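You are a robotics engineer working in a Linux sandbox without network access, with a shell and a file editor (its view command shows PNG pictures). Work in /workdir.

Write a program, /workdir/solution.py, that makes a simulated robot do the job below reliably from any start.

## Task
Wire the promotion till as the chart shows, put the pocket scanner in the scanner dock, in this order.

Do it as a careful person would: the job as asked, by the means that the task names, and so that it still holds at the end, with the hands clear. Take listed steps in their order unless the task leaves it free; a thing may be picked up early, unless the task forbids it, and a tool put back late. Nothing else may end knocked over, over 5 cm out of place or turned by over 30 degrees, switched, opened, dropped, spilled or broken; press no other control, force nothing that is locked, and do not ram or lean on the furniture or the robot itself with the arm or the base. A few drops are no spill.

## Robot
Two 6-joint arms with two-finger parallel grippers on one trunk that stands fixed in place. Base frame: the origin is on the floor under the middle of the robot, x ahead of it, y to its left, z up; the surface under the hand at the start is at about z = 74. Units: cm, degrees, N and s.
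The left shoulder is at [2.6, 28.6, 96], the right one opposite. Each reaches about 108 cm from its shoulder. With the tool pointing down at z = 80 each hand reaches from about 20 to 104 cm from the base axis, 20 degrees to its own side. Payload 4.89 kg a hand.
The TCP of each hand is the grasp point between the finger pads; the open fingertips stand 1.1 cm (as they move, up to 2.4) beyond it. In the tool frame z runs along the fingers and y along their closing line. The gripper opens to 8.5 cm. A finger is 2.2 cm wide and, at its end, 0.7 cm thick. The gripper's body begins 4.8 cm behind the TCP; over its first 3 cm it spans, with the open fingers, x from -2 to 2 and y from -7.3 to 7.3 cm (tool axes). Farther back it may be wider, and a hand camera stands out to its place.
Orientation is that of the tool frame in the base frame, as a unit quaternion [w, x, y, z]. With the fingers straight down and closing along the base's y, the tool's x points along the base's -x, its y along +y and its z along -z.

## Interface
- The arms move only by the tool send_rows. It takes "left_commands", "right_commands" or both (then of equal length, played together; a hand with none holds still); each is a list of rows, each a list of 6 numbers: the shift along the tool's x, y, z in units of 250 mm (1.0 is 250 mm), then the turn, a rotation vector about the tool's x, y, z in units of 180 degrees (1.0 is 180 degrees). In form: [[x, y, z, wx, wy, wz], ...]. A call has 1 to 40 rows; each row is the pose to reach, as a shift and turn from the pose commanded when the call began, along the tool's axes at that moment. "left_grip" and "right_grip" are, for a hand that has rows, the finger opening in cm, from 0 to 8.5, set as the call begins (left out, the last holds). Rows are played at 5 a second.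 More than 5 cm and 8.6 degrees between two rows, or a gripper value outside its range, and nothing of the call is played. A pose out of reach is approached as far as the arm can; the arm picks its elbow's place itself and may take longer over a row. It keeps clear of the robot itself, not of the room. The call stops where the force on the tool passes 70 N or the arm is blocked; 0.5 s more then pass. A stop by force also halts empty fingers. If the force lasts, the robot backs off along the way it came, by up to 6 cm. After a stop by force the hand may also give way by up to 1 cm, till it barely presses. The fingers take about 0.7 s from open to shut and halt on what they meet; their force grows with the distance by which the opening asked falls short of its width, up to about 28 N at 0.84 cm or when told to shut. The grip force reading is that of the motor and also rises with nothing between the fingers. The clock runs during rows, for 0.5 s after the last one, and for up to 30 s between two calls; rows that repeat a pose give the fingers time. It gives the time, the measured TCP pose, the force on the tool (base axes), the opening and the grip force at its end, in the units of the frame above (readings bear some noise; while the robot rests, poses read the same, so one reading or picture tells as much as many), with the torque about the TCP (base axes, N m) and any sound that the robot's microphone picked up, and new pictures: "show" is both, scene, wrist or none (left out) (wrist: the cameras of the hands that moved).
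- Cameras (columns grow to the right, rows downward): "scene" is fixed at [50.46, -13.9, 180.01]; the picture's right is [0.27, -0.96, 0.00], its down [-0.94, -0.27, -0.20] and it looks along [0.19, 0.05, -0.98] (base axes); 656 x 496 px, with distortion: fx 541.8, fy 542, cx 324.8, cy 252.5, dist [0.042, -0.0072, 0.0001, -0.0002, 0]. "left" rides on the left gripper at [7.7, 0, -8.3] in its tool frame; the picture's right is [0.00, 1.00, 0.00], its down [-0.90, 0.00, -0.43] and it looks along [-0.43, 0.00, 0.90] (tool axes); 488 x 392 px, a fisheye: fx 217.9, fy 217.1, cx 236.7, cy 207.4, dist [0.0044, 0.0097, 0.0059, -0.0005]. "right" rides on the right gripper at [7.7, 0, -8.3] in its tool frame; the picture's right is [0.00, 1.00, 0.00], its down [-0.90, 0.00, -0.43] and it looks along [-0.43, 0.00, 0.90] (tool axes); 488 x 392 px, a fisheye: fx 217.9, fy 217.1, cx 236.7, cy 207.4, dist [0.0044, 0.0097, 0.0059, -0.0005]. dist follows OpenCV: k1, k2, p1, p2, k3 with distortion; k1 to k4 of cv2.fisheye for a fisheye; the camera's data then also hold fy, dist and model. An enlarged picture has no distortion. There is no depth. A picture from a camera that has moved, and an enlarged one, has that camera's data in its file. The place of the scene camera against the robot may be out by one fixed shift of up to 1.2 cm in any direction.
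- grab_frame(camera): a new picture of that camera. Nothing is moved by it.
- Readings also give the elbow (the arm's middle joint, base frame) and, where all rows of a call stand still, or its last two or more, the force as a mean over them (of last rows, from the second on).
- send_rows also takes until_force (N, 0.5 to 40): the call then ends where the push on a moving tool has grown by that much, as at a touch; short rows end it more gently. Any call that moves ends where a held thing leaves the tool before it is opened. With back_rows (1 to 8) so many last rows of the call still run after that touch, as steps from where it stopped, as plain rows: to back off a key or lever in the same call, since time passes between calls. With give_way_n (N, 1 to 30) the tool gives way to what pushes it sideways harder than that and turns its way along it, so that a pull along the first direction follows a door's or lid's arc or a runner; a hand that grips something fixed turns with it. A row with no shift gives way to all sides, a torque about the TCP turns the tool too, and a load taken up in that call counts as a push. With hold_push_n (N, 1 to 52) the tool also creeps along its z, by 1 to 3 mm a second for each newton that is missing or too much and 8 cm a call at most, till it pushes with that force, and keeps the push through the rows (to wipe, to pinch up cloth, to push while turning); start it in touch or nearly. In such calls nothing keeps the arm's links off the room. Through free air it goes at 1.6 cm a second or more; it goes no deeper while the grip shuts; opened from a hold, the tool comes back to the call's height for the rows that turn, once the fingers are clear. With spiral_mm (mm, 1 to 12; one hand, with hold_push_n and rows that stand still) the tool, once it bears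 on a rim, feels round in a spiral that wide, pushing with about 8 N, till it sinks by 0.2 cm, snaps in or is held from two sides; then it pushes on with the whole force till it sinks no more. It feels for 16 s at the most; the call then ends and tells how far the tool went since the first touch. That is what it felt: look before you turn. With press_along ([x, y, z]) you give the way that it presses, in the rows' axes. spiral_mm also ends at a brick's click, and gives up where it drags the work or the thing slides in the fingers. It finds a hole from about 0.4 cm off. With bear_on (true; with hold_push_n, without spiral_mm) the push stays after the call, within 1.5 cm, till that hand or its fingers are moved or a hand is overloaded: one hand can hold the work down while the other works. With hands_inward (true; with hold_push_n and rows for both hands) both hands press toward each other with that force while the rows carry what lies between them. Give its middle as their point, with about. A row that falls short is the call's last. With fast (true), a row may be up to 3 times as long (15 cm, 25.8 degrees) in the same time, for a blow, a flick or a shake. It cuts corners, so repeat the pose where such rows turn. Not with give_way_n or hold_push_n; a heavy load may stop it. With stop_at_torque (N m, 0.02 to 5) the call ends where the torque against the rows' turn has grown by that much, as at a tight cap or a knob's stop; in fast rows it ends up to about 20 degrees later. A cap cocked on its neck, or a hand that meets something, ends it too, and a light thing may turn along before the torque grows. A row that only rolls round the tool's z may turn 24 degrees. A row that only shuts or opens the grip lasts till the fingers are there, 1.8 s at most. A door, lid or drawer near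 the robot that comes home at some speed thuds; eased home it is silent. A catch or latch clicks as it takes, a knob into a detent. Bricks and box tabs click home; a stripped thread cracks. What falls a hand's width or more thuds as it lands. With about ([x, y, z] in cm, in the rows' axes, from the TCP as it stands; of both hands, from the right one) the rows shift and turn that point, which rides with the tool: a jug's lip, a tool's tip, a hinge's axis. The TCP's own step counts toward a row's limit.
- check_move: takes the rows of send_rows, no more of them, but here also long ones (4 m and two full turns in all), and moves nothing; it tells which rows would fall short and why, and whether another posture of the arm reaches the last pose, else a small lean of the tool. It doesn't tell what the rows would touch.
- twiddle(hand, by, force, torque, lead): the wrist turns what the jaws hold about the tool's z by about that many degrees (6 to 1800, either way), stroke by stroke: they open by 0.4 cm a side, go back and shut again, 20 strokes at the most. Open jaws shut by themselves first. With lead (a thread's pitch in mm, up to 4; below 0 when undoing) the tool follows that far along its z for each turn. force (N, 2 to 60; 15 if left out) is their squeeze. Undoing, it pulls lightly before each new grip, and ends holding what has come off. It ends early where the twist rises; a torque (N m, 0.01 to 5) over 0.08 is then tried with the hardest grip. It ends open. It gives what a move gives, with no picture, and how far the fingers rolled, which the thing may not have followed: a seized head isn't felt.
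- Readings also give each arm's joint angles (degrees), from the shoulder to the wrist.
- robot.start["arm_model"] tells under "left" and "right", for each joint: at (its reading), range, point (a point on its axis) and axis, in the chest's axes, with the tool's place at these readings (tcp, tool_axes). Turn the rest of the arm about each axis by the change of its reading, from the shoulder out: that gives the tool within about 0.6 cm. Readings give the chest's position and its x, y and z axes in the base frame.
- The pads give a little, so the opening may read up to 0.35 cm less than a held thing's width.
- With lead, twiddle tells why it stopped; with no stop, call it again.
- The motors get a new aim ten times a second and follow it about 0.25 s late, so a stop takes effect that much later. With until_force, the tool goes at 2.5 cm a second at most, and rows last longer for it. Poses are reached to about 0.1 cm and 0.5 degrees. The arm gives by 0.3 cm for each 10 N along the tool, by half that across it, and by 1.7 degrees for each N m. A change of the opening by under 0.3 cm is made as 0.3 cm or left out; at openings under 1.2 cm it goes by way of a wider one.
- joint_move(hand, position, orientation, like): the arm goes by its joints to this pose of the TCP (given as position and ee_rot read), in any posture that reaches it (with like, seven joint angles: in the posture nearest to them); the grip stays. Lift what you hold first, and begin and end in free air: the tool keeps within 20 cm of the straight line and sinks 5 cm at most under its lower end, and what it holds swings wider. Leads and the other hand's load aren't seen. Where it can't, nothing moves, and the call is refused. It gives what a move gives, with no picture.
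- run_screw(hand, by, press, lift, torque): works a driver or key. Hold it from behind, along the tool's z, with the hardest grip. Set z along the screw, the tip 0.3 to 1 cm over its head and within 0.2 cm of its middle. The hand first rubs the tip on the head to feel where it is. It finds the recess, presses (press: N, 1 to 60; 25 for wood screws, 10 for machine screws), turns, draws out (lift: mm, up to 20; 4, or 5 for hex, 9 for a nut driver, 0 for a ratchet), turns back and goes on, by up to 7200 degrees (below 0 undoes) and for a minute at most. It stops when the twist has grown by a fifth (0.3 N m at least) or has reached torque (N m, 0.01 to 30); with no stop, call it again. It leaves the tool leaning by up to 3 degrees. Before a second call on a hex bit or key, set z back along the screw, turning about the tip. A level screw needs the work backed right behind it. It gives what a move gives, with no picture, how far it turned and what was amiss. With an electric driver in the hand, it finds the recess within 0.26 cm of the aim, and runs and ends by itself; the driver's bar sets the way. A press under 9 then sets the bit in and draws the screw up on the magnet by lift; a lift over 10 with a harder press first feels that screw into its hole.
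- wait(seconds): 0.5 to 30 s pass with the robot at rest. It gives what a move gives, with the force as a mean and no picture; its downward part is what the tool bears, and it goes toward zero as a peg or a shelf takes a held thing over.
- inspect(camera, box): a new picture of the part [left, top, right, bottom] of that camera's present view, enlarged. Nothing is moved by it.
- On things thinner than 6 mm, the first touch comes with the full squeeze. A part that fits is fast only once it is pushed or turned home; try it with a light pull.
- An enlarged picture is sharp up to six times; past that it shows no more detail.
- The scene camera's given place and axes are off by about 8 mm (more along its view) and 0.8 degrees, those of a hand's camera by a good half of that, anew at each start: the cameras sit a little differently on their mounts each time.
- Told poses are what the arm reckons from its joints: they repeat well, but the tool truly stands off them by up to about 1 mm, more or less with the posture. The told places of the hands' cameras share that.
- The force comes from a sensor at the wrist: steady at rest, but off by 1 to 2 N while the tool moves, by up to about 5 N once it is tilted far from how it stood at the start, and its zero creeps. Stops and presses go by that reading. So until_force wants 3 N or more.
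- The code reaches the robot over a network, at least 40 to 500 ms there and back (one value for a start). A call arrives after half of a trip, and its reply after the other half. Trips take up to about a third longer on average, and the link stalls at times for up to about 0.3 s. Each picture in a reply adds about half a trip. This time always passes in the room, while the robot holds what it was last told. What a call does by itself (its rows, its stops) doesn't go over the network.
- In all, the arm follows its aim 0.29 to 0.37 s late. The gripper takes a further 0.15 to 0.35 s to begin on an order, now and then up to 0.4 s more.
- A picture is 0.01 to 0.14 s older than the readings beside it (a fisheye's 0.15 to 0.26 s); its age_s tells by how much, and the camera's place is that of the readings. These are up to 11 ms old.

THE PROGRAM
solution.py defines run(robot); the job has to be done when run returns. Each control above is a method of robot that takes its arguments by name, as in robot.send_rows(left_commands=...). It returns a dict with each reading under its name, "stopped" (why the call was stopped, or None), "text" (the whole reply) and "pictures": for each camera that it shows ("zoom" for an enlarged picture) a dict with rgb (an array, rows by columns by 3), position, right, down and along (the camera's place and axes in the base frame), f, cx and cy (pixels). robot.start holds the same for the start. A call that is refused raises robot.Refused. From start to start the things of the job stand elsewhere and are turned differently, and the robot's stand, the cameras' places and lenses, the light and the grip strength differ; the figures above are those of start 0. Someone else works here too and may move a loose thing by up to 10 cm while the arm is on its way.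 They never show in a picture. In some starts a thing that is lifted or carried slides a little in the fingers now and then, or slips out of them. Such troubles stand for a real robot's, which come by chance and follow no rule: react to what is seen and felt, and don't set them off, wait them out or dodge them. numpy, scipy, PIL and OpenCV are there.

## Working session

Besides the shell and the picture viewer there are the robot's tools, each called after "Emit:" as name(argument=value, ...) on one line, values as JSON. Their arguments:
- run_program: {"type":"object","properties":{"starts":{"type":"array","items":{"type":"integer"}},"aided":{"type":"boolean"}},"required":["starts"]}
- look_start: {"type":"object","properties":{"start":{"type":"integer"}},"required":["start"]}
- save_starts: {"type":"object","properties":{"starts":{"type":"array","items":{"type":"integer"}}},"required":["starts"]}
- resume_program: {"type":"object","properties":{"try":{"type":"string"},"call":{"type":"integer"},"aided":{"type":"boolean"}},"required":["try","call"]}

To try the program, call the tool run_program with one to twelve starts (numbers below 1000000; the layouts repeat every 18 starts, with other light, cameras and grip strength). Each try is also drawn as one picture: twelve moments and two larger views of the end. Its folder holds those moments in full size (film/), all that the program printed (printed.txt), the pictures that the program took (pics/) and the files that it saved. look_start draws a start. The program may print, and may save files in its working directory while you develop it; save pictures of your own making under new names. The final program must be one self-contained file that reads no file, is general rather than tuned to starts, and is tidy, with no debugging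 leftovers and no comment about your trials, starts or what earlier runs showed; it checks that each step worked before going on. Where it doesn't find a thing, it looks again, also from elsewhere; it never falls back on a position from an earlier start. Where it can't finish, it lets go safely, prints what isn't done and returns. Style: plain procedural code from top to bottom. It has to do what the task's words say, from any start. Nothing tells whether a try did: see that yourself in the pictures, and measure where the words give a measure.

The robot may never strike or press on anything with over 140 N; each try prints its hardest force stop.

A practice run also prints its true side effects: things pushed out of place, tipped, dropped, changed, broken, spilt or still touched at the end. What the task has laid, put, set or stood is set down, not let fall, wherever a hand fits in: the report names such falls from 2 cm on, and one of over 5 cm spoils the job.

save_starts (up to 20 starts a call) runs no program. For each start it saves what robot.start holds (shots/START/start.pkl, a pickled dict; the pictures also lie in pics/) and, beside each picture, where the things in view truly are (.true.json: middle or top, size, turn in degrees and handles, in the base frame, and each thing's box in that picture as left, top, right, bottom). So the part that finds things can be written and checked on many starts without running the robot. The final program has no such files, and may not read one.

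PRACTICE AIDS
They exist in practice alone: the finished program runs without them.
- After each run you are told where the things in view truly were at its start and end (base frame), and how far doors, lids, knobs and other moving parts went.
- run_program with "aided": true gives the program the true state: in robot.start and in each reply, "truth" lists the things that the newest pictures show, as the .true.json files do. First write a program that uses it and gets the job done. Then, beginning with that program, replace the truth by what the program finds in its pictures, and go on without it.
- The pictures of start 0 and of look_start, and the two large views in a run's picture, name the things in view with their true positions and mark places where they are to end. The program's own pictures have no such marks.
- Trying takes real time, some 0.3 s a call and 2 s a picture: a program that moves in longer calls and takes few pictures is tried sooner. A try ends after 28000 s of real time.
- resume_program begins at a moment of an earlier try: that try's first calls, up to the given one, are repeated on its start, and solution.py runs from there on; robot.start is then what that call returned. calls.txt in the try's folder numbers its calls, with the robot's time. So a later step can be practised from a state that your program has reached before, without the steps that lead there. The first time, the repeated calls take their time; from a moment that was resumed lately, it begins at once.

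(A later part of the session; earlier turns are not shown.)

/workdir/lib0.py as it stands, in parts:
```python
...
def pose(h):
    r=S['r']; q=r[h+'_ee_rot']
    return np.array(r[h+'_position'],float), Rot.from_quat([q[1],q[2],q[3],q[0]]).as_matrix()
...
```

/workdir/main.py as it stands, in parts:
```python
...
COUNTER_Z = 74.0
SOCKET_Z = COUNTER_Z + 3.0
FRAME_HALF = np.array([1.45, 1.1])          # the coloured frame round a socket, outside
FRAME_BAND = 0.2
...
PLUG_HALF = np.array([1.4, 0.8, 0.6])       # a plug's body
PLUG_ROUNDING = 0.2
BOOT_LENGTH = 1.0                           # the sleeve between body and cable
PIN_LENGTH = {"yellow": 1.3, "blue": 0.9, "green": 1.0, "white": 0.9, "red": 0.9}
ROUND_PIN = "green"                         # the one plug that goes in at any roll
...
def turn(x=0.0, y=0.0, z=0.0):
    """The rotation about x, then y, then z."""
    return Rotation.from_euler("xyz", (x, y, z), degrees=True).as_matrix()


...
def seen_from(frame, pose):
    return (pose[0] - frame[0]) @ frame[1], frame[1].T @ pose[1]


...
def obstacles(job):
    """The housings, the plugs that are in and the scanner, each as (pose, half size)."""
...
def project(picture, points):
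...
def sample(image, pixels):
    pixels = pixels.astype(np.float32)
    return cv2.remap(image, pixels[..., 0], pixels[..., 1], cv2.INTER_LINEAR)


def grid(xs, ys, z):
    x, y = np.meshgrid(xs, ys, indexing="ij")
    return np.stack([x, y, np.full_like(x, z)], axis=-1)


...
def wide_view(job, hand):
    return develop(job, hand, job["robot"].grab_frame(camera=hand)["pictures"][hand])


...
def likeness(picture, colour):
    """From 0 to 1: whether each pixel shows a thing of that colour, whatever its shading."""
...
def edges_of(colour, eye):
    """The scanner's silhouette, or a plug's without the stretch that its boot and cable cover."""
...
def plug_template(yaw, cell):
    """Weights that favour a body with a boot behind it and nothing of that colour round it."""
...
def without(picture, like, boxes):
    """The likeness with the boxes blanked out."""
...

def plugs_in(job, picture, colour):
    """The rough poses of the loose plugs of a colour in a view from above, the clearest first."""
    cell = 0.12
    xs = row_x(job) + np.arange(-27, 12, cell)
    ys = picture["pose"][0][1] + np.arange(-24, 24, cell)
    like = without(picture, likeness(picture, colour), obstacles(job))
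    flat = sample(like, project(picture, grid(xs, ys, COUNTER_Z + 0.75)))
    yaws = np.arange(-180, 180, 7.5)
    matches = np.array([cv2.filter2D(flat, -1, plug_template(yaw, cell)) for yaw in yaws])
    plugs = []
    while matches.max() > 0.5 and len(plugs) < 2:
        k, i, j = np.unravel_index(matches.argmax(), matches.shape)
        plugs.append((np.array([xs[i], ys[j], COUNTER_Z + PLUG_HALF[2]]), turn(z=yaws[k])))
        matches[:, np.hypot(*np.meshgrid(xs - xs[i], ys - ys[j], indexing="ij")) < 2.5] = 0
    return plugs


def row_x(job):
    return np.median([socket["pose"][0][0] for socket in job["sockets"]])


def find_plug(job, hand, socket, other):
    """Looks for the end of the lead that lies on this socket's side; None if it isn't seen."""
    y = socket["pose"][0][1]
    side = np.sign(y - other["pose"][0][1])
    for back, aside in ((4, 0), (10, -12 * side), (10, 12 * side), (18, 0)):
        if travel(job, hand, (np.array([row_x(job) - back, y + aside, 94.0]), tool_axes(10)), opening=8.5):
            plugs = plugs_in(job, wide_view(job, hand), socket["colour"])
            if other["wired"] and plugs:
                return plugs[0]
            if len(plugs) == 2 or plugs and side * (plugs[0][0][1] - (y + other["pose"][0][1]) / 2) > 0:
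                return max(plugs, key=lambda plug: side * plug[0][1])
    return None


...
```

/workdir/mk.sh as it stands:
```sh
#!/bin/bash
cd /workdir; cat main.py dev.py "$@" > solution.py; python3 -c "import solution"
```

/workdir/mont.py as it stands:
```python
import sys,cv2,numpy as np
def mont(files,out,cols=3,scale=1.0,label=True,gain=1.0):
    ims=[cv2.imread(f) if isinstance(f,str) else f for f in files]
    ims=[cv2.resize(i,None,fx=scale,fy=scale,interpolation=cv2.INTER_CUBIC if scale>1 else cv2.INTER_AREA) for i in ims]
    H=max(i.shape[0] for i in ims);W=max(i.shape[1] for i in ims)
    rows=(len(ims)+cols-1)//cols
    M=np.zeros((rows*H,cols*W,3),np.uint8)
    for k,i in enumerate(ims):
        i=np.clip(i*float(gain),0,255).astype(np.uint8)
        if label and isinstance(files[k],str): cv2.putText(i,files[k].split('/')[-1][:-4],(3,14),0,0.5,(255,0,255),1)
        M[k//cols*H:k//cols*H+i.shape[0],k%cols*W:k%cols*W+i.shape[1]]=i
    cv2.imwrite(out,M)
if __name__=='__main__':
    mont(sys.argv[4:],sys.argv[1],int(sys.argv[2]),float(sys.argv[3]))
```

View /workdir/v/a.png

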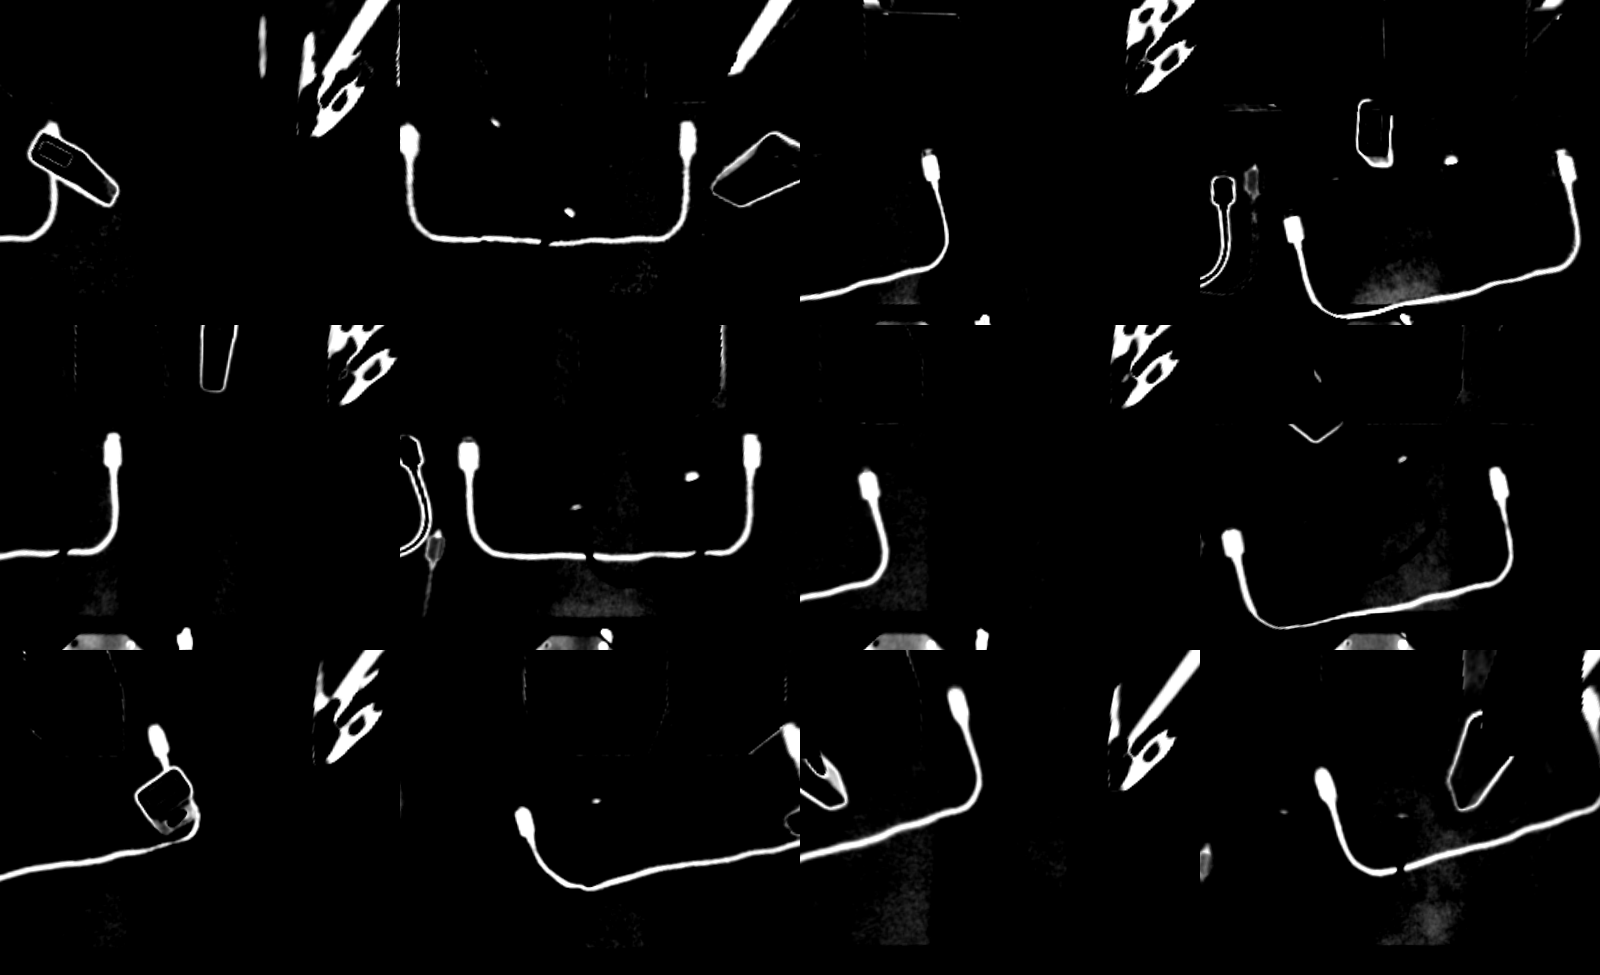

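```bash
cd /workdir && python3 - <<'E'
s=open('main.py').read()
old=s[s.index('def plugs_in'):s.index('def row_x')]
new='''def plugs_in(job, picture, colour, least):
    """The rough poses of the loose plugs of a colour in a view from above, the clearest first."""
    cell = 0.12
    row = [socket["pose"][0][1] for socket in job["sockets"]]
    xs = row_x(job) + np.arange(-27, 8, cell)
    ys = picture["pose"][0][1] + np.arange(-24, 24, cell)
    like = without(picture, likeness(picture, colour), obstacles(job))
    flat = sample(like, project(picture, grid(xs, ys, COUNTER_Z + 0.75)))
    yaws = np.arange(-180, 180, 7.5)
    matches = np.array([cv2.filter2D(flat, -1, plug_template(yaw, cell)) for yaw in yaws])
    x, y = np.meshgrid(xs, ys, indexing="ij")
    matches *= (x > row_x(job) - COUNTER_FRONT) & (y > min(row) - 16) & (y < max(row) + 16)
    plugs = []
    while matches.max() > least and len(plugs) < 2:
        k, i, j = np.unravel_index(matches.argmax(), matches.shape)
        plugs.append((np.array([xs[i], ys[j], COUNTER_Z + PLUG_HALF[2]]), turn(z=yaws[k])))
        matches *= np.hypot(x - xs[i], y - ys[j]) > 3.2
    return plugs


'''
s=s.replace(old,new)
s=s.replace('''SOCKET_Z = COUNTER_Z + 3.0
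''','''COUNTER_FRONT = 24.0                        # from the row of devices to the counter's edge
SOCKET_Z = COUNTER_Z + 3.0
''').replace('''BOOT_LENGTH = 1.0                           # the sleeve between body and cable
''','')
s=s.replace('''    for back, aside in ((4, 0), (10, -12 * side), (10, 12 * side), (18, 0)):''','''    for back, aside, least in ((4, 0, 0.82), (10, -12 * side, 0.82), (10, 12 * side, 0.8), (16, 0, 0.75), (0, 5, 0.7)):''')
s=s.replace('''wide_view(job, hand), socket["colour"])''','''wide_view(job, hand), socket["colour"], least)''')
open('main.py','w').write(s)
E
./mk.sh
```

```text
(no output)
```

Emit:
run_program(starts=[0,4,7], aided=true)

```text
start 0: the program ran to its end; ended at 1507 s after 830 calls; force stops 0; side effects: none; picture: runs/008_start0/film.png
truly, at the start (base frame, cm): yellow lead middle [64.3, 16.2, 74.5]; yellow plug middle [72.2, 13.5, 74.6], turned -67.0 degrees; yellow plug middle [68.0, 23.5, 74.6], turned -70.0 degrees; blue lead middle [64.2, 22.3, 74.3]; blue plug middle [71.8, 8.9, 74.6], turned -91.0 degrees; blue plug middle [74.5, 34.9, 74.6], turned -93.0 degrees; green lead middle [56.8, 22.0, 70.5]; green plug middle [67.7, 2.3, 74.9], turned -95.0 degrees; green plug middle [66.5, 42.5, 74.9], turned -81.0 degrees; white lead middle [64.8, -16.7, 74.2]; white plug middle [74.7, 0.0, 74.6], turned -90.0 degrees; white plug middle [74.4, -33.3, 74.6], turned -91.0 degrees; red lead middle [66.4, -24.6, 74.4]; red plug middle [67.8, -14.9, 74.6], turned -55.0 degrees; red plug middle [75.9, -28.0, 74.6], turned -66.0 degrees; pocket scanner middle [75.3, -44.3, 79.0], turned 90.0 degrees
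truly, at the end (base frame, cm): yellow lead middle [73.3, 16.9, 76.5]; yellow plug middle [79.7, 11.4, 77.0], turned -90.0 degrees; yellow plug middle [79.3, 22.5, 77.0], turned -90.0 degrees; blue lead middle [69.3, 19.4, 74.3]; blue plug middle [78.1, 7.0, 74.6], turned -85.0 degrees; blue plug middle [78.6, 32.3, 74.6], turned -93.0 degrees; green lead middle [67.2, 23.2, 74.6]; green plug middle [79.0, 3.0, 76.8], turned -90.0 degrees; green plug middle [79.0, 43.9, 76.7], turned -90.0 degrees; white lead middle [67.3, -17.7, 74.2]; white plug middle [77.0, -0.9, 74.6], turned -89.0 degrees; white plug middle [77.5, -34.5, 74.6], turned -92.0 degrees; red lead middle [71.3, -12.0, 74.3]; red plug middle [78.0, -5.6, 74.6], turned -96.0 degrees; red plug middle [77.4, -19.1, 74.6], turned -91.0 degrees; pocket scanner middle [88.2, -51.2, 79.0], turned 66.0 degrees
ouch: [0.49, 0.2, 0.08]'] at [78.27, -19.23, 78.91] F [-7.2, 2.4, -3.0] gap 1.59
[794|1442] push_in right the receipt printer/red -> in rel [-0.19  0.27 -0.05]
[796|1446] carry_and_plug right the receipt printer/red -> in 
[800|1452]   fit114 sticks_out red <[ 79.35 -19.71  76.88] [ 1.7  0.9 -1.1]> share 0.53 n2 0.1s ERR [ 1.9  -0.21  2.28] yaw -26.1 tilt 90 z [74.0, 75.2]
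[800|1452] check_socket right the receipt printer/red -> 0.23 
[800|1452] wire_end the receipt printer/red the till's PRINT socket/red -> True 
[804|1459] measure_socket right the till's PRINT socket/red -> True <[80.97 -5.52 76.88] [ 0.   0.  -0.1]>
[807|1463] find_plug right the till's PRINT socket/red the receipt printer/red -> <[67.89 -6.61 74.6 ] [ 0.   0.  37.5]> 
[808|1463] choose_lean right 2.70 -> 15 
[811|1468]   fit115 fit_lying_plug red <[67.95 -6.35 74.29] [-0.   0.3 38.7]> share 1.00 n1 0.0s ERR [ 0.01  0.12 -0.31] yaw -0.3 tilt 89 z [74.0, 75.3]
[812|1468] choose_lean right 2.70 -> 15 
[814|1470]   fit116 fit_lying_plug red <[67.94 -6.34 74.34] [-0.1  0.4 38.7]> share 1.00 n1 0.0s ERR [ 0.01  0.13 -0.26] yaw -0.3 tilt 89 z [74.0, 75.3]
[817|1476] pick_plug right red -> <[-0.27  0.    2.57] [179.8 -15.1 180. ]> 1.59
[820|1481]   fit117 fit_held_plug red <[76.81 -5.63 76.58] [-0.  -4.8 -0.5]> share 0.73 n1 0.0s ERR [ 0.56 -0.03 -0.62] yaw -0.5 tilt 90 z [76.6, 77.8]
[820|1481] fit_held_plug right red -> <[-0.56 -0.08  3.  ] [ 179.9  -10.5 -179.5]> 
[822|1492]    send right {'hold_push_n': 21, 'spiral_mm': 4} ['the right tool went since the first touch: [0.65, 0.01, 0.16]', 'stopped in row 4 (right hand): it sank and bears again, or is held from two sides; the commanded pose is now the measured one'] at [78.73, -5.37, 79.85] F [-1.8, 0.5, -0.7] gap 1.59
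[822|1492] push_in right the till's PRINT socket/red -> in rel [-0.21  0.07 -0.02]
[824|1495] carry_and_plug right the till's PRINT socket/red -> in 
[828|1501]   fit118 sticks_out red <[79.34 -5.5  76.88] [-2.3 -0.2 -2. ]> share 0.57 n2 0.1s ERR [1.29 0.1  2.28] yaw 4.0 tilt 90 z [74.0, 75.2]
[828|1501] check_socket right the till's PRINT socket/red -> 0.24 
[828|1501] wire_end the till's PRINT socket/red the receipt printer/red -> True 
Not done: the yellow lead is not in the card reader; the blue lead is not in the till's DISPLAY socket; the blue lead is not in the customer display; the green lead is not in the till's BELL socket; the green lead is not in the call bell; the scanner is not docked, as the wiring comes first.

start 4: the program ran to its end; ended at 1781 s after 1104 calls; force stops 0; side effects: none; picture: runs/008_start4/film.png
truly, at the start (base frame, cm): yellow lead middle [64.4, 21.1, 74.3]; yellow plug middle [71.0, 16.0, 74.6], turned -86.0 degrees; yellow plug middle [70.2, 27.1, 74.6], turned -86.0 degrees; blue lead middle [60.9, 24.5, 74.5]; blue plug middle [71.0, 11.5, 74.6], turned -89.0 degrees; blue plug middle [68.6, 37.8, 74.6], turned -89.0 degrees; green lead middle [61.5, 28.5, 74.2]; green plug middle [72.2, 7.9, 74.6], turned -91.0 degrees; green plug middle [73.2, 48.8, 74.6], turned -91.0 degrees; white lead middle [60.6, -15.5, 74.2]; white plug middle [66.5, 2.9, 74.6], turned -77.0 degrees; white plug middle [73.7, -29.6, 74.6], turned -77.0 degrees; red lead middle [65.5, -10.2, 74.3]; red plug middle [70.6, -2.2, 74.6], turned -81.0 degrees; red plug middle [72.9, -16.2, 74.6], turned -81.0 degrees; pocket scanner middle [76.4, -7.4, 79.0], turned -2.0 degrees
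truly, at the end (base frame, cm): yellow lead middle [70.7, 23.3, 75.2]; yellow plug middle [73.3, 15.4, 74.6], turned -117.0 degrees; yellow plug middle [79.3, 27.5, 76.9], turned -91.0 degrees; blue lead middle [66.2, 26.3, 74.3]; blue plug middle [72.4, 12.4, 74.6], turned -94.0 degrees; blue plug middle [77.6, 38.0, 74.6], turned -97.0 degrees; green lead middle [63.8, 28.7, 74.2]; green plug middle [72.2, 8.1, 74.6], turned -90.0 degrees; green plug middle [78.2, 48.8, 74.6], turned -89.0 degrees; white lead middle [67.7, -12.1, 74.2]; white plug middle [78.6, 3.0, 74.6], turned -96.0 degrees; white plug middle [77.3, -29.3, 74.6], turned -94.0 degrees; red lead middle [71.2, -7.1, 74.3]; red plug middle [77.7, -0.2, 74.6], turned -91.0 degrees; red plug middle [77.4, -14.6, 74.6], turned -93.0 degrees; pocket scanner middle [89.6, -45.1, 79.0], turned -90.0 degrees
ap 1.61
[1067|1709] push_in right the receipt printer/red -> in rel [0.12 0.12 0.43]
[1069|1712] carry_and_plug right the receipt printer/red -> in 
[1073|1718]   fit164 sticks_out red <[ 79.26 -14.48  76.87] [-4.2  0.9  0.4]> share 0.39 n2 0.1s ERR [1.91 0.32 2.27] yaw -8.6 tilt 90 z [74.0, 75.2]
[1073|1718] check_socket right the receipt printer/red -> None 
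[1073|1718] wire_end the receipt printer/red the till's PRINT socket/red -> False 
[1077|1724] measure_socket right the till's PRINT socket/red -> True <[80.88 -0.43 76.85] [ 0.   0.  -0.3]>
[1080|1728] find_plug right the till's PRINT socket/red the receipt printer/red -> <[71.97  0.41 74.6 ] [ 0.   0.  22.5]> 
[1081|1728] choose_lean right 2.70 -> 15 
[1084|1732]   fit165 fit_lying_plug red <[72.06  0.52 74.26] [ 0.1 -0.6 23.6]> share 1.00 n1 0.0s ERR [ 0.01  0.1  -0.34] yaw -0.4 tilt 90 z [74.0, 75.2]
[1085|1732] choose_lean right 2.70 -> 15 
[1087|1735]   fit166 fit_lying_plug red <[72.04  0.51 74.27] [ 0.1 -0.7 23.6]> share 1.00 n1 0.0s ERR [-0.01  0.09 -0.33] yaw -0.4 tilt 90 z [74.0, 75.2]
[1090|1741] pick_plug right red -> <[-0.26 -0.    2.62] [-179.8  -15.2  179.6]> 1.61
[1093|1744]   fit167 fit_held_plug red <[76.83 -0.54 76.57] [ 0.7 -4.6 -1. ]> share 0.73 n1 0.0s ERR [ 0.48 -0.04 -0.63] yaw -1.0 tilt 89 z [76.5, 77.8]
[1093|1744] fit_held_plug right red -> <[-0.67 -0.08  2.98] [-179.4  -10.4 -179.8]> 
[1096|1766]    send right {'hold_push_n': 21, 'spiral_mm': 4} ['the right tool went since the first touch: [0.29, 0.0, 0.13]', 'stopped in row 4 (right hand): it sank and bears again, or is held from two sides; the commanded pose is now the measured one'] at [78.49, -0.35, 79.61] F [-2.6, -2.5, 2.2] gap 1.61
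[1096|1766] push_in right the till's PRINT socket/red -> in rel [ 0.02 -0.04 -0.13]
[1098|1770] carry_and_plug right the till's PRINT socket/red -> in 
[1102|1775]   fit168 sticks_out red <[79.24 -0.47 76.86] [ 1.8 -0.8  0.6]> share 0.60 n2 0.1s ERR [ 1.49 -0.27  2.26] yaw 1.6 tilt 90 z [74.0, 75.2]
[1102|1775] check_socket right the till's PRINT socket/red -> 0.24 
[1102|1775] wire_end the till's PRINT socket/red the receipt printer/red -> True 
Not done: the yellow lead is not in the till's CARD socket; the yellow lead is not in the card reader; the blue lead is not in the till's DISPLAY socket; the blue lead is not in the customer display; the green lead is not in the till's BELL socket; the red lead is not in the receipt printer; the scanner is not docked, as the wiring comes first.

start 7: the program ran to its end; ended at 1890 s after 1118 calls; force stops 0; side effects: none; picture: runs/008_start7/film.png
truly, at the start (base frame, cm): yellow lead middle [67.7, 24.8, 74.3]; yellow plug middle [74.9, 20.6, 74.6], turned -78.0 degrees; yellow plug middle [72.6, 31.5, 74.6], turned -78.0 degrees; blue lead middle [64.8, 23.0, 74.3]; blue plug middle [77.0, 12.7, 74.6], turned -75.0 degrees; blue plug middle [70.0, 38.1, 74.6], turned -75.0 degrees; green lead middle [58.5, 31.9, 73.8]; green plug middle [65.7, 9.6, 74.6], turned -101.0 degrees; green plug middle [73.6, 49.8, 74.6], turned -101.0 degrees; white lead middle [66.9, -11.1, 74.2]; white plug middle [76.5, 5.6, 74.6], turned -90.0 degrees; white plug middle [76.8, -27.7, 74.6], turned -90.0 degrees; red lead middle [64.4, -16.2, 74.6]; red plug middle [68.6, -7.7, 74.7], turned -75.0 degrees; red plug middle [72.4, -21.3, 74.6], turned -75.0 degrees; pocket scanner middle [86.7, -39.7,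 79.0], turned 173.0 degrees
truly, at the end (base frame, cm): yellow lead middle [73.4, 21.9, 76.4]; yellow plug middle [79.8, 16.4, 77.0], turned -90.0 degrees; yellow plug middle [79.5, 27.5, 76.9], turned -90.0 degrees; blue lead middle [66.5, 26.6, 74.3]; blue plug middle [72.4, 12.4, 74.6], turned -96.0 degrees; blue plug middle [78.0, 38.6, 74.6], turned -96.0 degrees; green lead middle [66.3, 29.0, 74.4]; green plug middle [78.6, 7.7, 74.6], turned -96.0 degrees; green plug middle [77.5, 48.4, 74.6], turned -97.0 degrees; white lead middle [68.4, -12.4, 74.2]; white plug middle [78.6, 3.0, 74.6], turned -99.0 degrees; white plug middle [78.5, -28.2, 74.6], turned -87.0 degrees; red lead middle [71.9, -6.9, 75.6]; red plug middle [79.5, -0.4, 77.1], turned -90.0 degrees; red plug middle [77.1, -14.1, 74.6], turned -90.0 degrees; pocket scanner middle [86.7, -39.7, 79.0], turned 173.0 degrees
INT socket/red -> False 
[1091|1840] measure_socket right the till's PRINT socket/red -> True <[81.17 -0.56 76.93] [ 0.   0.  -0.1]>
[1094|1844] find_plug right the till's PRINT socket/red the receipt printer/red -> <[69.06  0.7  74.6 ] [ 0.  0. 45.]> 
[1095|1844] choose_lean right 2.70 -> 15 
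[1098|1849]   fit166 fit_lying_plug red <[69.06  0.83 74.42] [-0.2  1.5 42.7]> share 0.99 n1 0.0s ERR [ 0.22  0.1  -0.18] yaw -0.3 tilt 89 z [74.0, 75.3]
[1099|1849] choose_lean right 2.70 -> 15 
[1101|1851]   fit167 fit_lying_plug red <[69.1   0.82 74.39] [-0.2  1.  42.7]> share 0.99 n1 0.0s ERR [ 0.26  0.09 -0.21] yaw -0.3 tilt 89 z [74.0, 75.3]
[1103|1855]    send right {'until_force': 5} ["stopped in row 6 (right hand): the force on the tool changed by as much as was asked; the commanded pose now lies on the row's line, as far along as the tool got"] at [68.44, 0.23, 76.98] F [0.5, 1.1, 3.5] gap 2.75
[1104|1857] pick_plug right red -> <[-0.23 -0.    2.76] [179.7 -14.8 180. ]> 1.6
[1107|1861]   fit168 fit_held_plug red <[76.84 -0.67 76.77] [ 0.  -3.6 -0.6]> share 0.66 n1 0.0s ERR [ 0.49 -0.07 -0.33] yaw -0.6 tilt 91 z [76.4, 77.8]
[1107|1861]   fit169 fit_held_plug red <[76.67 -0.71 77.1 ] [  0.4 -18.1  -2.9]> share 0.68 n9 0.3s ERR [ 0.32 -0.11 -0.02] yaw -2.9 tilt 91 z [76.4, 77.8]
[1107|1861] fit_held_plug right red -> <[-0.37 -0.08  2.93] [ 179.5  -11.3 -179.5]> 
[1110|1875]    send right {'hold_push_n': 21, 'spiral_mm': 4} ['the right tool went since the first touch: [0.87, 0.02, 0.17]', 'heard: snap', 'stopped in row 4 (right hand): it sank and bears again, or is held from two sides; the commanded pose is now the measured one'] at [79.28, -0.49, 79.74] F [-2.9, 2.2, 1.7] gap 1.6
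[1110|1875] push_in right the till's PRINT socket/red -> home rel [ 0.2   0.01 -0.07]
[1112|1878] carry_and_plug right the till's PRINT socket/red -> home 
[1116|1884]   fit170 sticks_out red <[79.86 -0.55 76.92] [-0.   3.2 -0.5]> share 0.99 n2 0.1s ERR [ 0.31 -0.15 -0.18] yaw -0.5 tilt 86 z [76.4, 77.9]
[1116|1884] check_socket right the till's PRINT socket/red -> -0.09 
[1116|1884] wire_end the till's PRINT socket/red the receipt printer/red -> True 
Not done: the blue lead is not in the till's DISPLAY socket; the blue lead is not in the customer display; the green lead is not in the till's BELL socket; the green lead is not in the call bell; the white lead is not in the scanner dock; the red lead is not in the receipt printer; the scanner is not docked, as the wiring comes first.
```

```bash
cd /workdir; cut -c1-260 runs/008_start0/printed.txt | head -90
```

```text
[13|28] find_sockets -> True [('yellow', [81.2, 11.0]), ('yellow', [80.8, 22.8]), ('blue', [81.2, 6.9]), ('blue', [80.5, 33.7]), ('green', [81.2, 2.7]), ('green', [80.8, 44.2]), ('white', [81.2, -1.4]), ('white', [81.2, -34.7]), ('red', [81.2, -5.9]), ('red', 
[24|45] calibrate left -> True [-0.08  0.27 -0.33  0.16 -0.17  0.47]
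[35|61] calibrate right -> True [ 0.19  0.04 -0.62  0.33 -0.2  -0.11]
[42|71]   fit001 find_scanner teal <[ 75.3  -44.37  78.81] [ 0.1 -1.   0.3]> share 0.64 n6 0.5s ERR [-0.   -0.07 -0.19] yaw 0.3 tilt 0 z [74.0, 84.0]
[42|71] find_scanner -> True 
[43|71] check_move {'stopped': None, 'text': 'every row is in reach', 'every row is in reach': '', 'pictures': {}}
[48|76]   fit002 pick_scanner teal <[ 75.49 -44.31  78.6 ] [-0.  -0.3  0.2]> share 0.93 n1 0.0s ERR [ 0.19 -0.01 -0.4 ] yaw 0.2 tilt 0 z [74.0, 84.0]
[50|82] pick_scanner -> <[ 1.63 -0.    4.5 ] [180.  -20.2 179.7]> 
[52|87]    send right {} ['stopped in row 12 (right hand): the held thing left the tool; the commanded pose is now the measured one'] at [91.17, -49.7, 85.57] F [0.4, 1.1, -0.5] gap 3.51
[54|91] stand_scanner 0.60 -> False 
[60|98]   fit003 find_scanner teal <[ 88.26 -51.37  78.81] [  0.5  -0.8 -23.6]> share 0.68 n6 0.4s ERR [ 0.06 -0.17 -0.19] yaw 0.4 tilt 0 z [74.0, 84.0]
[60|98] find_scanner -> True 
[60|98] clear_scanner -> True 
[63|103] find_plug left the card reader/yellow the till's CARD socket/yellow -> <[67.76 23.47 74.6 ] [ 0.   0.  22.5]> 
[65|106] find_plug left the till's CARD socket/yellow the card reader/yellow -> <[72.2  13.48 74.6 ] [ 0.   0.  22.5]> 
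[68|110] measure_socket left the till's CARD socket/yellow -> True <[80.91 11.4  77.06] [0.  0.  0.1]>
[71|114] find_plug left the till's CARD socket/yellow the card reader/yellow -> <[72.08 13.45 74.6 ] [ 0.   0.  22.5]> 
[72|114] choose_lean left 2.70 -> 15 
[75|119]   fit004 fit_lying_plug yellow <[72.21 13.54 74.34] [ 0.1 -1.4 22.5]> share 0.99 n1 0.0s ERR [ 0.15  0.1  -0.25] yaw -0.5 tilt 90 z [74.0, 75.2]
[76|119] choose_lean left 2.70 -> 15 
[78|121]   fit005 fit_lying_plug yellow <[72.21 13.54 74.38] [ 0.1 -0.9 22.6]> share 0.99 n1 0.0s ERR [ 0.15  0.1  -0.22] yaw -0.4 tilt 90 z [74.0, 75.2]
[81|127] pick_plug left yellow -> <[-0.32 -0.    2.48] [ 179.6  -15.  -179.6]> 1.59
[86|135]   fit006 fit_held_plug yellow <[76.13 11.46 76.95] [ 0.7 -2.4  0.1]> share 0.69 n1 0.0s ERR [ 0.28  0.06 -0.34] yaw 0.1 tilt 89 z [76.7, 77.9]
[86|135]   fit007 fit_held_plug yellow <[76.13 11.46 76.95] [ 0.7 -2.4  0.1]> share 0.69 n9 0.4s ERR [ 0.28  0.06 -0.34] yaw 0.1 tilt 89 z [76.7, 77.9]
[86|135] fit_held_plug left yellow -> <[-0.43  0.05  2.65] [-179.9  -12.6 -179.7]> 
[88|145]    send left {'hold_push_n': 21, 'spiral_mm': 4} ['the left tool went since the first touch: [0.69, -0.01, 0.15]', 'stopped in row 4 (left hand): it sank and bears again, or is held from two sides; the commanded pose is now the measured one'] at [78.6
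[88|145] push_in left the till's CARD socket/yellow -> in rel [-0.27  0.01 -0.18]
[90|149] carry_and_plug left the till's CARD socket/yellow -> in 
[94|155]   fit008 sticks_out yellow <[78.98 11.17 77.04] [-1.9  2.9  4.8]> share 0.93 n2 0.1s ERR [ 0.03 -0.02 -0.07] yaw -0.2 tilt 87 z [76.4, 77.9]
[94|155] check_socket left the till's CARD socket/yellow -> 0.53 
[99|168]    send left {'until_force': 26} ['heard: snap', "stopped in row 18 (left hand): the force on the tool changed by as much as was asked; the commanded pose now lies on the row's line, as far along as the tool got"] at [76.6, 11.3, 78.54] F [-4.5, -0.5,
[100|169]    send left {} ['stopped in row 4 (left hand): the held thing left the tool; the commanded pose is now the measured one'] at [75.31, 11.43, 78.95] F [-0.2, -0.3, 0.4] gap 1.25
[101|171] press_home left the till's CARD socket/yellow -> None 
[105|177]   fit009 sticks_out yellow <[79.61 11.39 77.01] [-1.2  1.1 -0.5]> share 0.96 n2 0.1s ERR [ 0.06 -0.01  0.  ] yaw 0.5 tilt 90 z [76.4, 77.7]
[105|177] check_socket left the till's CARD socket/yellow -> -0.09 
[105|177] wire_end the till's CARD socket/yellow the card reader/yellow -> True 
[109|183] measure_socket left the card reader/yellow -> True <[81.   22.47 76.97] [0.  0.  0.1]>
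[112|187] find_plug left the card reader/yellow the till's CARD socket/yellow -> <[68.84 23.66 74.6 ] [ 0.   0.  52.5]> 
[113|187] choose_lean left 2.70 -> 15 
[116|193]   fit010 fit_lying_plug yellow <[68.91 23.88 74.38] [-0.  -0.8 54.7]> share 1.00 n1 0.0s ERR [ 0.09  0.1  -0.22] yaw -0.3 tilt 90 z [74.0, 75.2]
[117|193] choose_lean left 2.70 -> 15 
[119|195]   fit011 fit_lying_plug yellow <[68.9  23.91 74.43] [ 0.3 -0.8 54.6]> share 1.00 n1 0.0s ERR [ 0.09  0.13 -0.17] yaw -0.4 tilt 90 z [74.0, 75.2]
[122|201] pick_plug left yellow -> <[-0.25  0.    2.49] [-179.7  -15.4  179.9]> 1.59
[125|206]   fit012 fit_held_plug yellow <[76.1  22.51 76.92] [-0.3 -0.4 -0.1]> share 0.67 n1 0.0s ERR [ 0.25  0.01 -0.18] yaw -1.1 tilt 89 z [76.5, 77.8]
[125|206]   fit013 fit_held_plug yellow <[76.1  22.51 76.92] [-0.3 -0.4 -0.1]> share 0.67 n9 0.3s ERR [ 0.25  0.01 -0.18] yaw -1.1 tilt 89 z [76.5, 77.8]
[125|206] fit_held_plug left yellow -> <[-0.26  0.03  2.51] [-179.7  -14.8 -179.5]> 
[127|214]    send left {'hold_push_n': 21, 'spiral_mm': 4} ['the left tool went since the first touch: [0.56, 0.0, 0.11]', 'stopped in row 4 (left hand): it sank and bears again, or is held from two sides; the commanded pose is now the measured one'] at [78.57
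[127|214] push_in left the card reader/yellow -> in rel [-0.27 -0.   -0.02]
[129|218] carry_and_plug left the card reader/yellow -> in 
[133|223]   fit014 sticks_out yellow <[79.09 22.51 76.91] [-0.  -0.3 -0.1]> share 0.93 n2 0.1s ERR [0.04 0.01 0.01] yaw -0.1 tilt 91 z [76.3, 77.6]
[133|223] check_socket left the card reader/yellow -> 0.51 
[138|235]    send left {'until_force': 26} ["stopped in row 14 (left hand): the force on the tool changed by as much as was asked; the commanded pose now lies on the row's line, as far along as the tool got"] at [76.13, 22.4, 78.57] F [-2.5, -0.3, 0.3] gap 0.9
[140|238] press_home left the card reader/yellow -> None 
[144|244]   fit015 sticks_out yellow <[79.1  22.49 76.91] [ 0.2 -0.3  0.3]> share 0.93 n2 0.1s ERR [ 0.05 -0.01  0.01] yaw 0.3 tilt 92 z [76.3, 77.6]
[144|244] check_socket left the card reader/yellow -> 0.51 
[149|256]    send left {'until_force': 26} ["stopped in row 14 (left hand): the force on the tool changed by as much as was asked; the commanded pose now lies on the row's line, as far along as the tool got"] at [76.11, 22.42, 78.59] F [-2.9, 0.2, 0.6] gap 1.0
[151|260] press_home left the card reader/yellow -> None 
[155|266]   fit016 sticks_out yellow <[79.1  22.52 76.92] [-0.1 -0.1 -0.2]> share 0.94 n2 0.0s ERR [-0.05  0.02 -0.08] yaw -0.2 tilt 91 z [76.3, 77.6]
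[155|266] check_socket left the card reader/yellow -> 0.50 
[155|266] wire_end the card reader/yellow the till's CARD socket/yellow -> False 
[158|270] find_plug left the customer display/blue the till's DISPLAY socket/blue -> <[74.72 34.89 74.6 ] [0. 0. 0.]> 
[160|273] find_plug left the till's DISPLAY socket/blue the customer display/blue -> <[71.96  8.94 74.6 ] [0. 0. 0.]> 
[163|279] measure_socket left the customer display/blue -> True <[80.89 33.51 77.06] [0. 0. 0.]>
[166|283] find_plug left the customer display/blue the till's DISPLAY socket/blue -> <[74.72 34.97 74.6 ] [0. 0. 0.]> 
[167|283] choose_lean left 2.70 -> 15 
[170|287]   fit017 fit_lying_plug blue <[74.59 34.93 74.41] [-0.3 -1.5 -2.8]> share 0.99 n1 0.0s ERR [ 0.04  0.03 -0.19] yaw 0.2 tilt 90 z [74.0, 75.2]
[171|287] choose_lean left 2.70 -> 15 
[173|289]   fit018 fit_lying_plug blue <[74.61 34.96 74.46] [-0.  -0.7 -2.7]> share 0.99 n1 0.0s ERR [ 0.06  0.07 -0.14] yaw 0.3 tilt 90 z [74.0, 75.2]
[176|296] pick_plug left blue -> <[-0.26  0.    2.44] [ 179.8  -14.9 -179.7]> 1.59
[179|299]   fit019 fit_held_plug blue <[76.58 33.58 76.85] [ 0.3 -2.6  0.2]> share 0.61 n1 0.0s ERR [ 0.33  0.08 -0.36] yaw 0.2 tilt 89 z [76.5, 77.8]
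[179|299]   fit020 fit_held_plug blue <[76.52 33.51 77.5 ] [-2.6 -1.8 -5.1]> share 0.61 n9 0.4s ERR [0.27 0.02 0.3 ] yaw -5.1 tilt 89 z [76.5, 77.8]
[179|299] fit_held_plug left blue -> <[-0.46  0.04  2.68] [-179.7  -12.4 -179.9]> 
[181|310]    send left {'hold_push_n': 21, 'spiral_mm': 4} ['the left tool went since the first touch: [0.83, 0.03, 0.09]', 'stopped in row 4 (left hand): it sank and bears again, or is held from two sides; the commanded pose is now the measured one'] at [78.8
[181|310] push_in left the customer display/blue -> in rel [ 0.02  0.   -0.02]
[183|314] carry_and_plug left the customer display/blue -> in 
[187|320]   fit021 sticks_out blue <[79.39 33.53 77.06] [-1.3  0.4 -1. ]> share 0.32 n2 0.1s ERR [ 2.04 -0.17  2.46] yaw 7.0 tilt 90 z [74.0, 75.2]
[187|320] check_socket left the customer display/blue -> None 
[191|326] measure_socket left the customer display/blue -> True <[80.91 33.5  77.09] [0. 0. 0.]>
[194|330] find_plug left the customer display/blue the till's DISPLAY socket/blue -> <[77.6  33.64 74.6 ] [ 0.   0.  -7.5]> 
[195|330] choose_lean left 2.70 -> 15 
[198|334]   fit022 fit_lying_plug blue <[77.47 33.76 74.39] [-0.  -1.4 -7.7]> share 0.99 n1 0.0s ERR [ 0.12  0.07 -0.21] yaw 0.3 tilt 90 z [74.0, 75.2]
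[199|334] choose_lean left 2.70 -> 15 
[201|337]   fit023 fit_lying_plug blue <[77.47 33.77 74.49] [ 0.1 -0.8 -7.7]> share 0.99 n1 0.0s ERR [ 0.12  0.08 -0.11] yaw 0.3 tilt 90 z [74.0, 75.2]
[204|343] pick_plug left blue -> <[-0.31 -0.    2.35] [-179.8  -15.2  179.7]> 1.59
[207|346]   fit024 fit_held_plug blue <[76.73 33.55 76.97] [ 0.4 -2.1 -0.3]> share 0.59 n1 0.0s ERR [ 0.38  0.06 -0.33] yaw -0.3 tilt 89 z [76.7, 77.9]
[207|346]   fit025 fit_held_plug blue <[76.78 33.56 76.92] [ 0.6 -2.7 -0.1]> share 0.62 n9 0.4s ERR [ 0.43  0.06 -0.38] yaw -0.1 tilt 89 z [76.7, 77.9]
[207|346] fit_held_plug left blue -> <[-0.52  0.07  2.61] [-180.   -13.1 -179.8]> 
[209|357]    send left {'hold_push_n': 21, 'spiral_mm': 4} ['the left tool went since the first touch: [0.79, -0.01, 0.1]', 'stopped in row 4 (left hand): it sank and bears again, or is held from two sides; the commanded pose is now the measured one'] at [78.7
[209|357] push_in left the customer display/blue -> in rel [-0.01  0.01 -0.04]
[211|361] carry_and_plug left the customer display/blue -> in 
```

```bash
cd /workdir && cat > ov.py <<'E'
import sys,pickle,numpy as np,cv2
import main as M
from mont import mont
def load(f):
    d=pickle.load(open(f,'rb'))
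    for p in d['pics']: p['colours']=p['colours'].astype(np.float32)
    return d
def draw(d,pose=None,k=0,scale=1):
    p=d['pics'][k]; pose=pose or d['pose']
    im=np.clip(p['colours'][...,::-1]*170,0,255).astype(np.uint8).copy()
    e=M.edges_of(d['colour'],M.seen_from(pose,p['pose'])[0])
    for u in M.project(p,pose[0]+e[0]@pose[1].T): cv2.circle(im,tuple(np.int32(np.round(u*8))),8,(255,0,255),-1,cv2.LINE_AA,3)
    return im
if __name__=='__main__':
    ims=[]
    for n in sys.argv[2:]:
        d=load(f'{sys.argv[1]}/fit{int(n):03d}.pkl')
        for k in range(len(d['pics'])):
            im=draw(d,k=k); cv2.putText(im,f"{n} {d['who']} {d['share']:.2f}",(3,14),0,0.5,(255,0,255),1); ims.append(im)
    mont(ims,'v/a.png',3,1)
E
python3 ov.py runs/008_start0 5 6 8 19 115 117 1 2; ls runs/008_start0 | head -30; cat runs/008_start0/calls.txt | sed -n 44,60p | cut -c1-300
```

```text
calls.txt
film
film.png
fit001.pkl
fit002.pkl
fit003.pkl
fit004.pkl
fit005.pkl
fit006.pkl
fit007.pkl
fit008.pkl
fit009.pkl
fit010.pkl
fit011.pkl
fit012.pkl
fit013.pkl
fit014.pkl
fit015.pkl
fit016.pkl
fit017.pkl
fit018.pkl
fit019.pkl
fit020.pkl
fit021.pkl
fit022.pkl
fit023.pkl
fit024.pkl
fit025.pkl
fit026.pkl
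fit027.pkl
44 71.8 s check_move
45 71.8 s check_move
46 74.0 s send_rows
47 75.8 s send_rows
48 75.9 s inspect
49 79.6 s send_rows
50 82.1 s send_rows
51 83.9 s send_rows
52 86.6 s send_rows
53 88.8 s send_rows
54 90.8 s send_rows
55 92.9 s send_rows
56 93.0 s grab_frame
57 95.3 s send_rows
58 95.4 s inspect
59 98.2 s send_rows
60 98.4 s inspect
```

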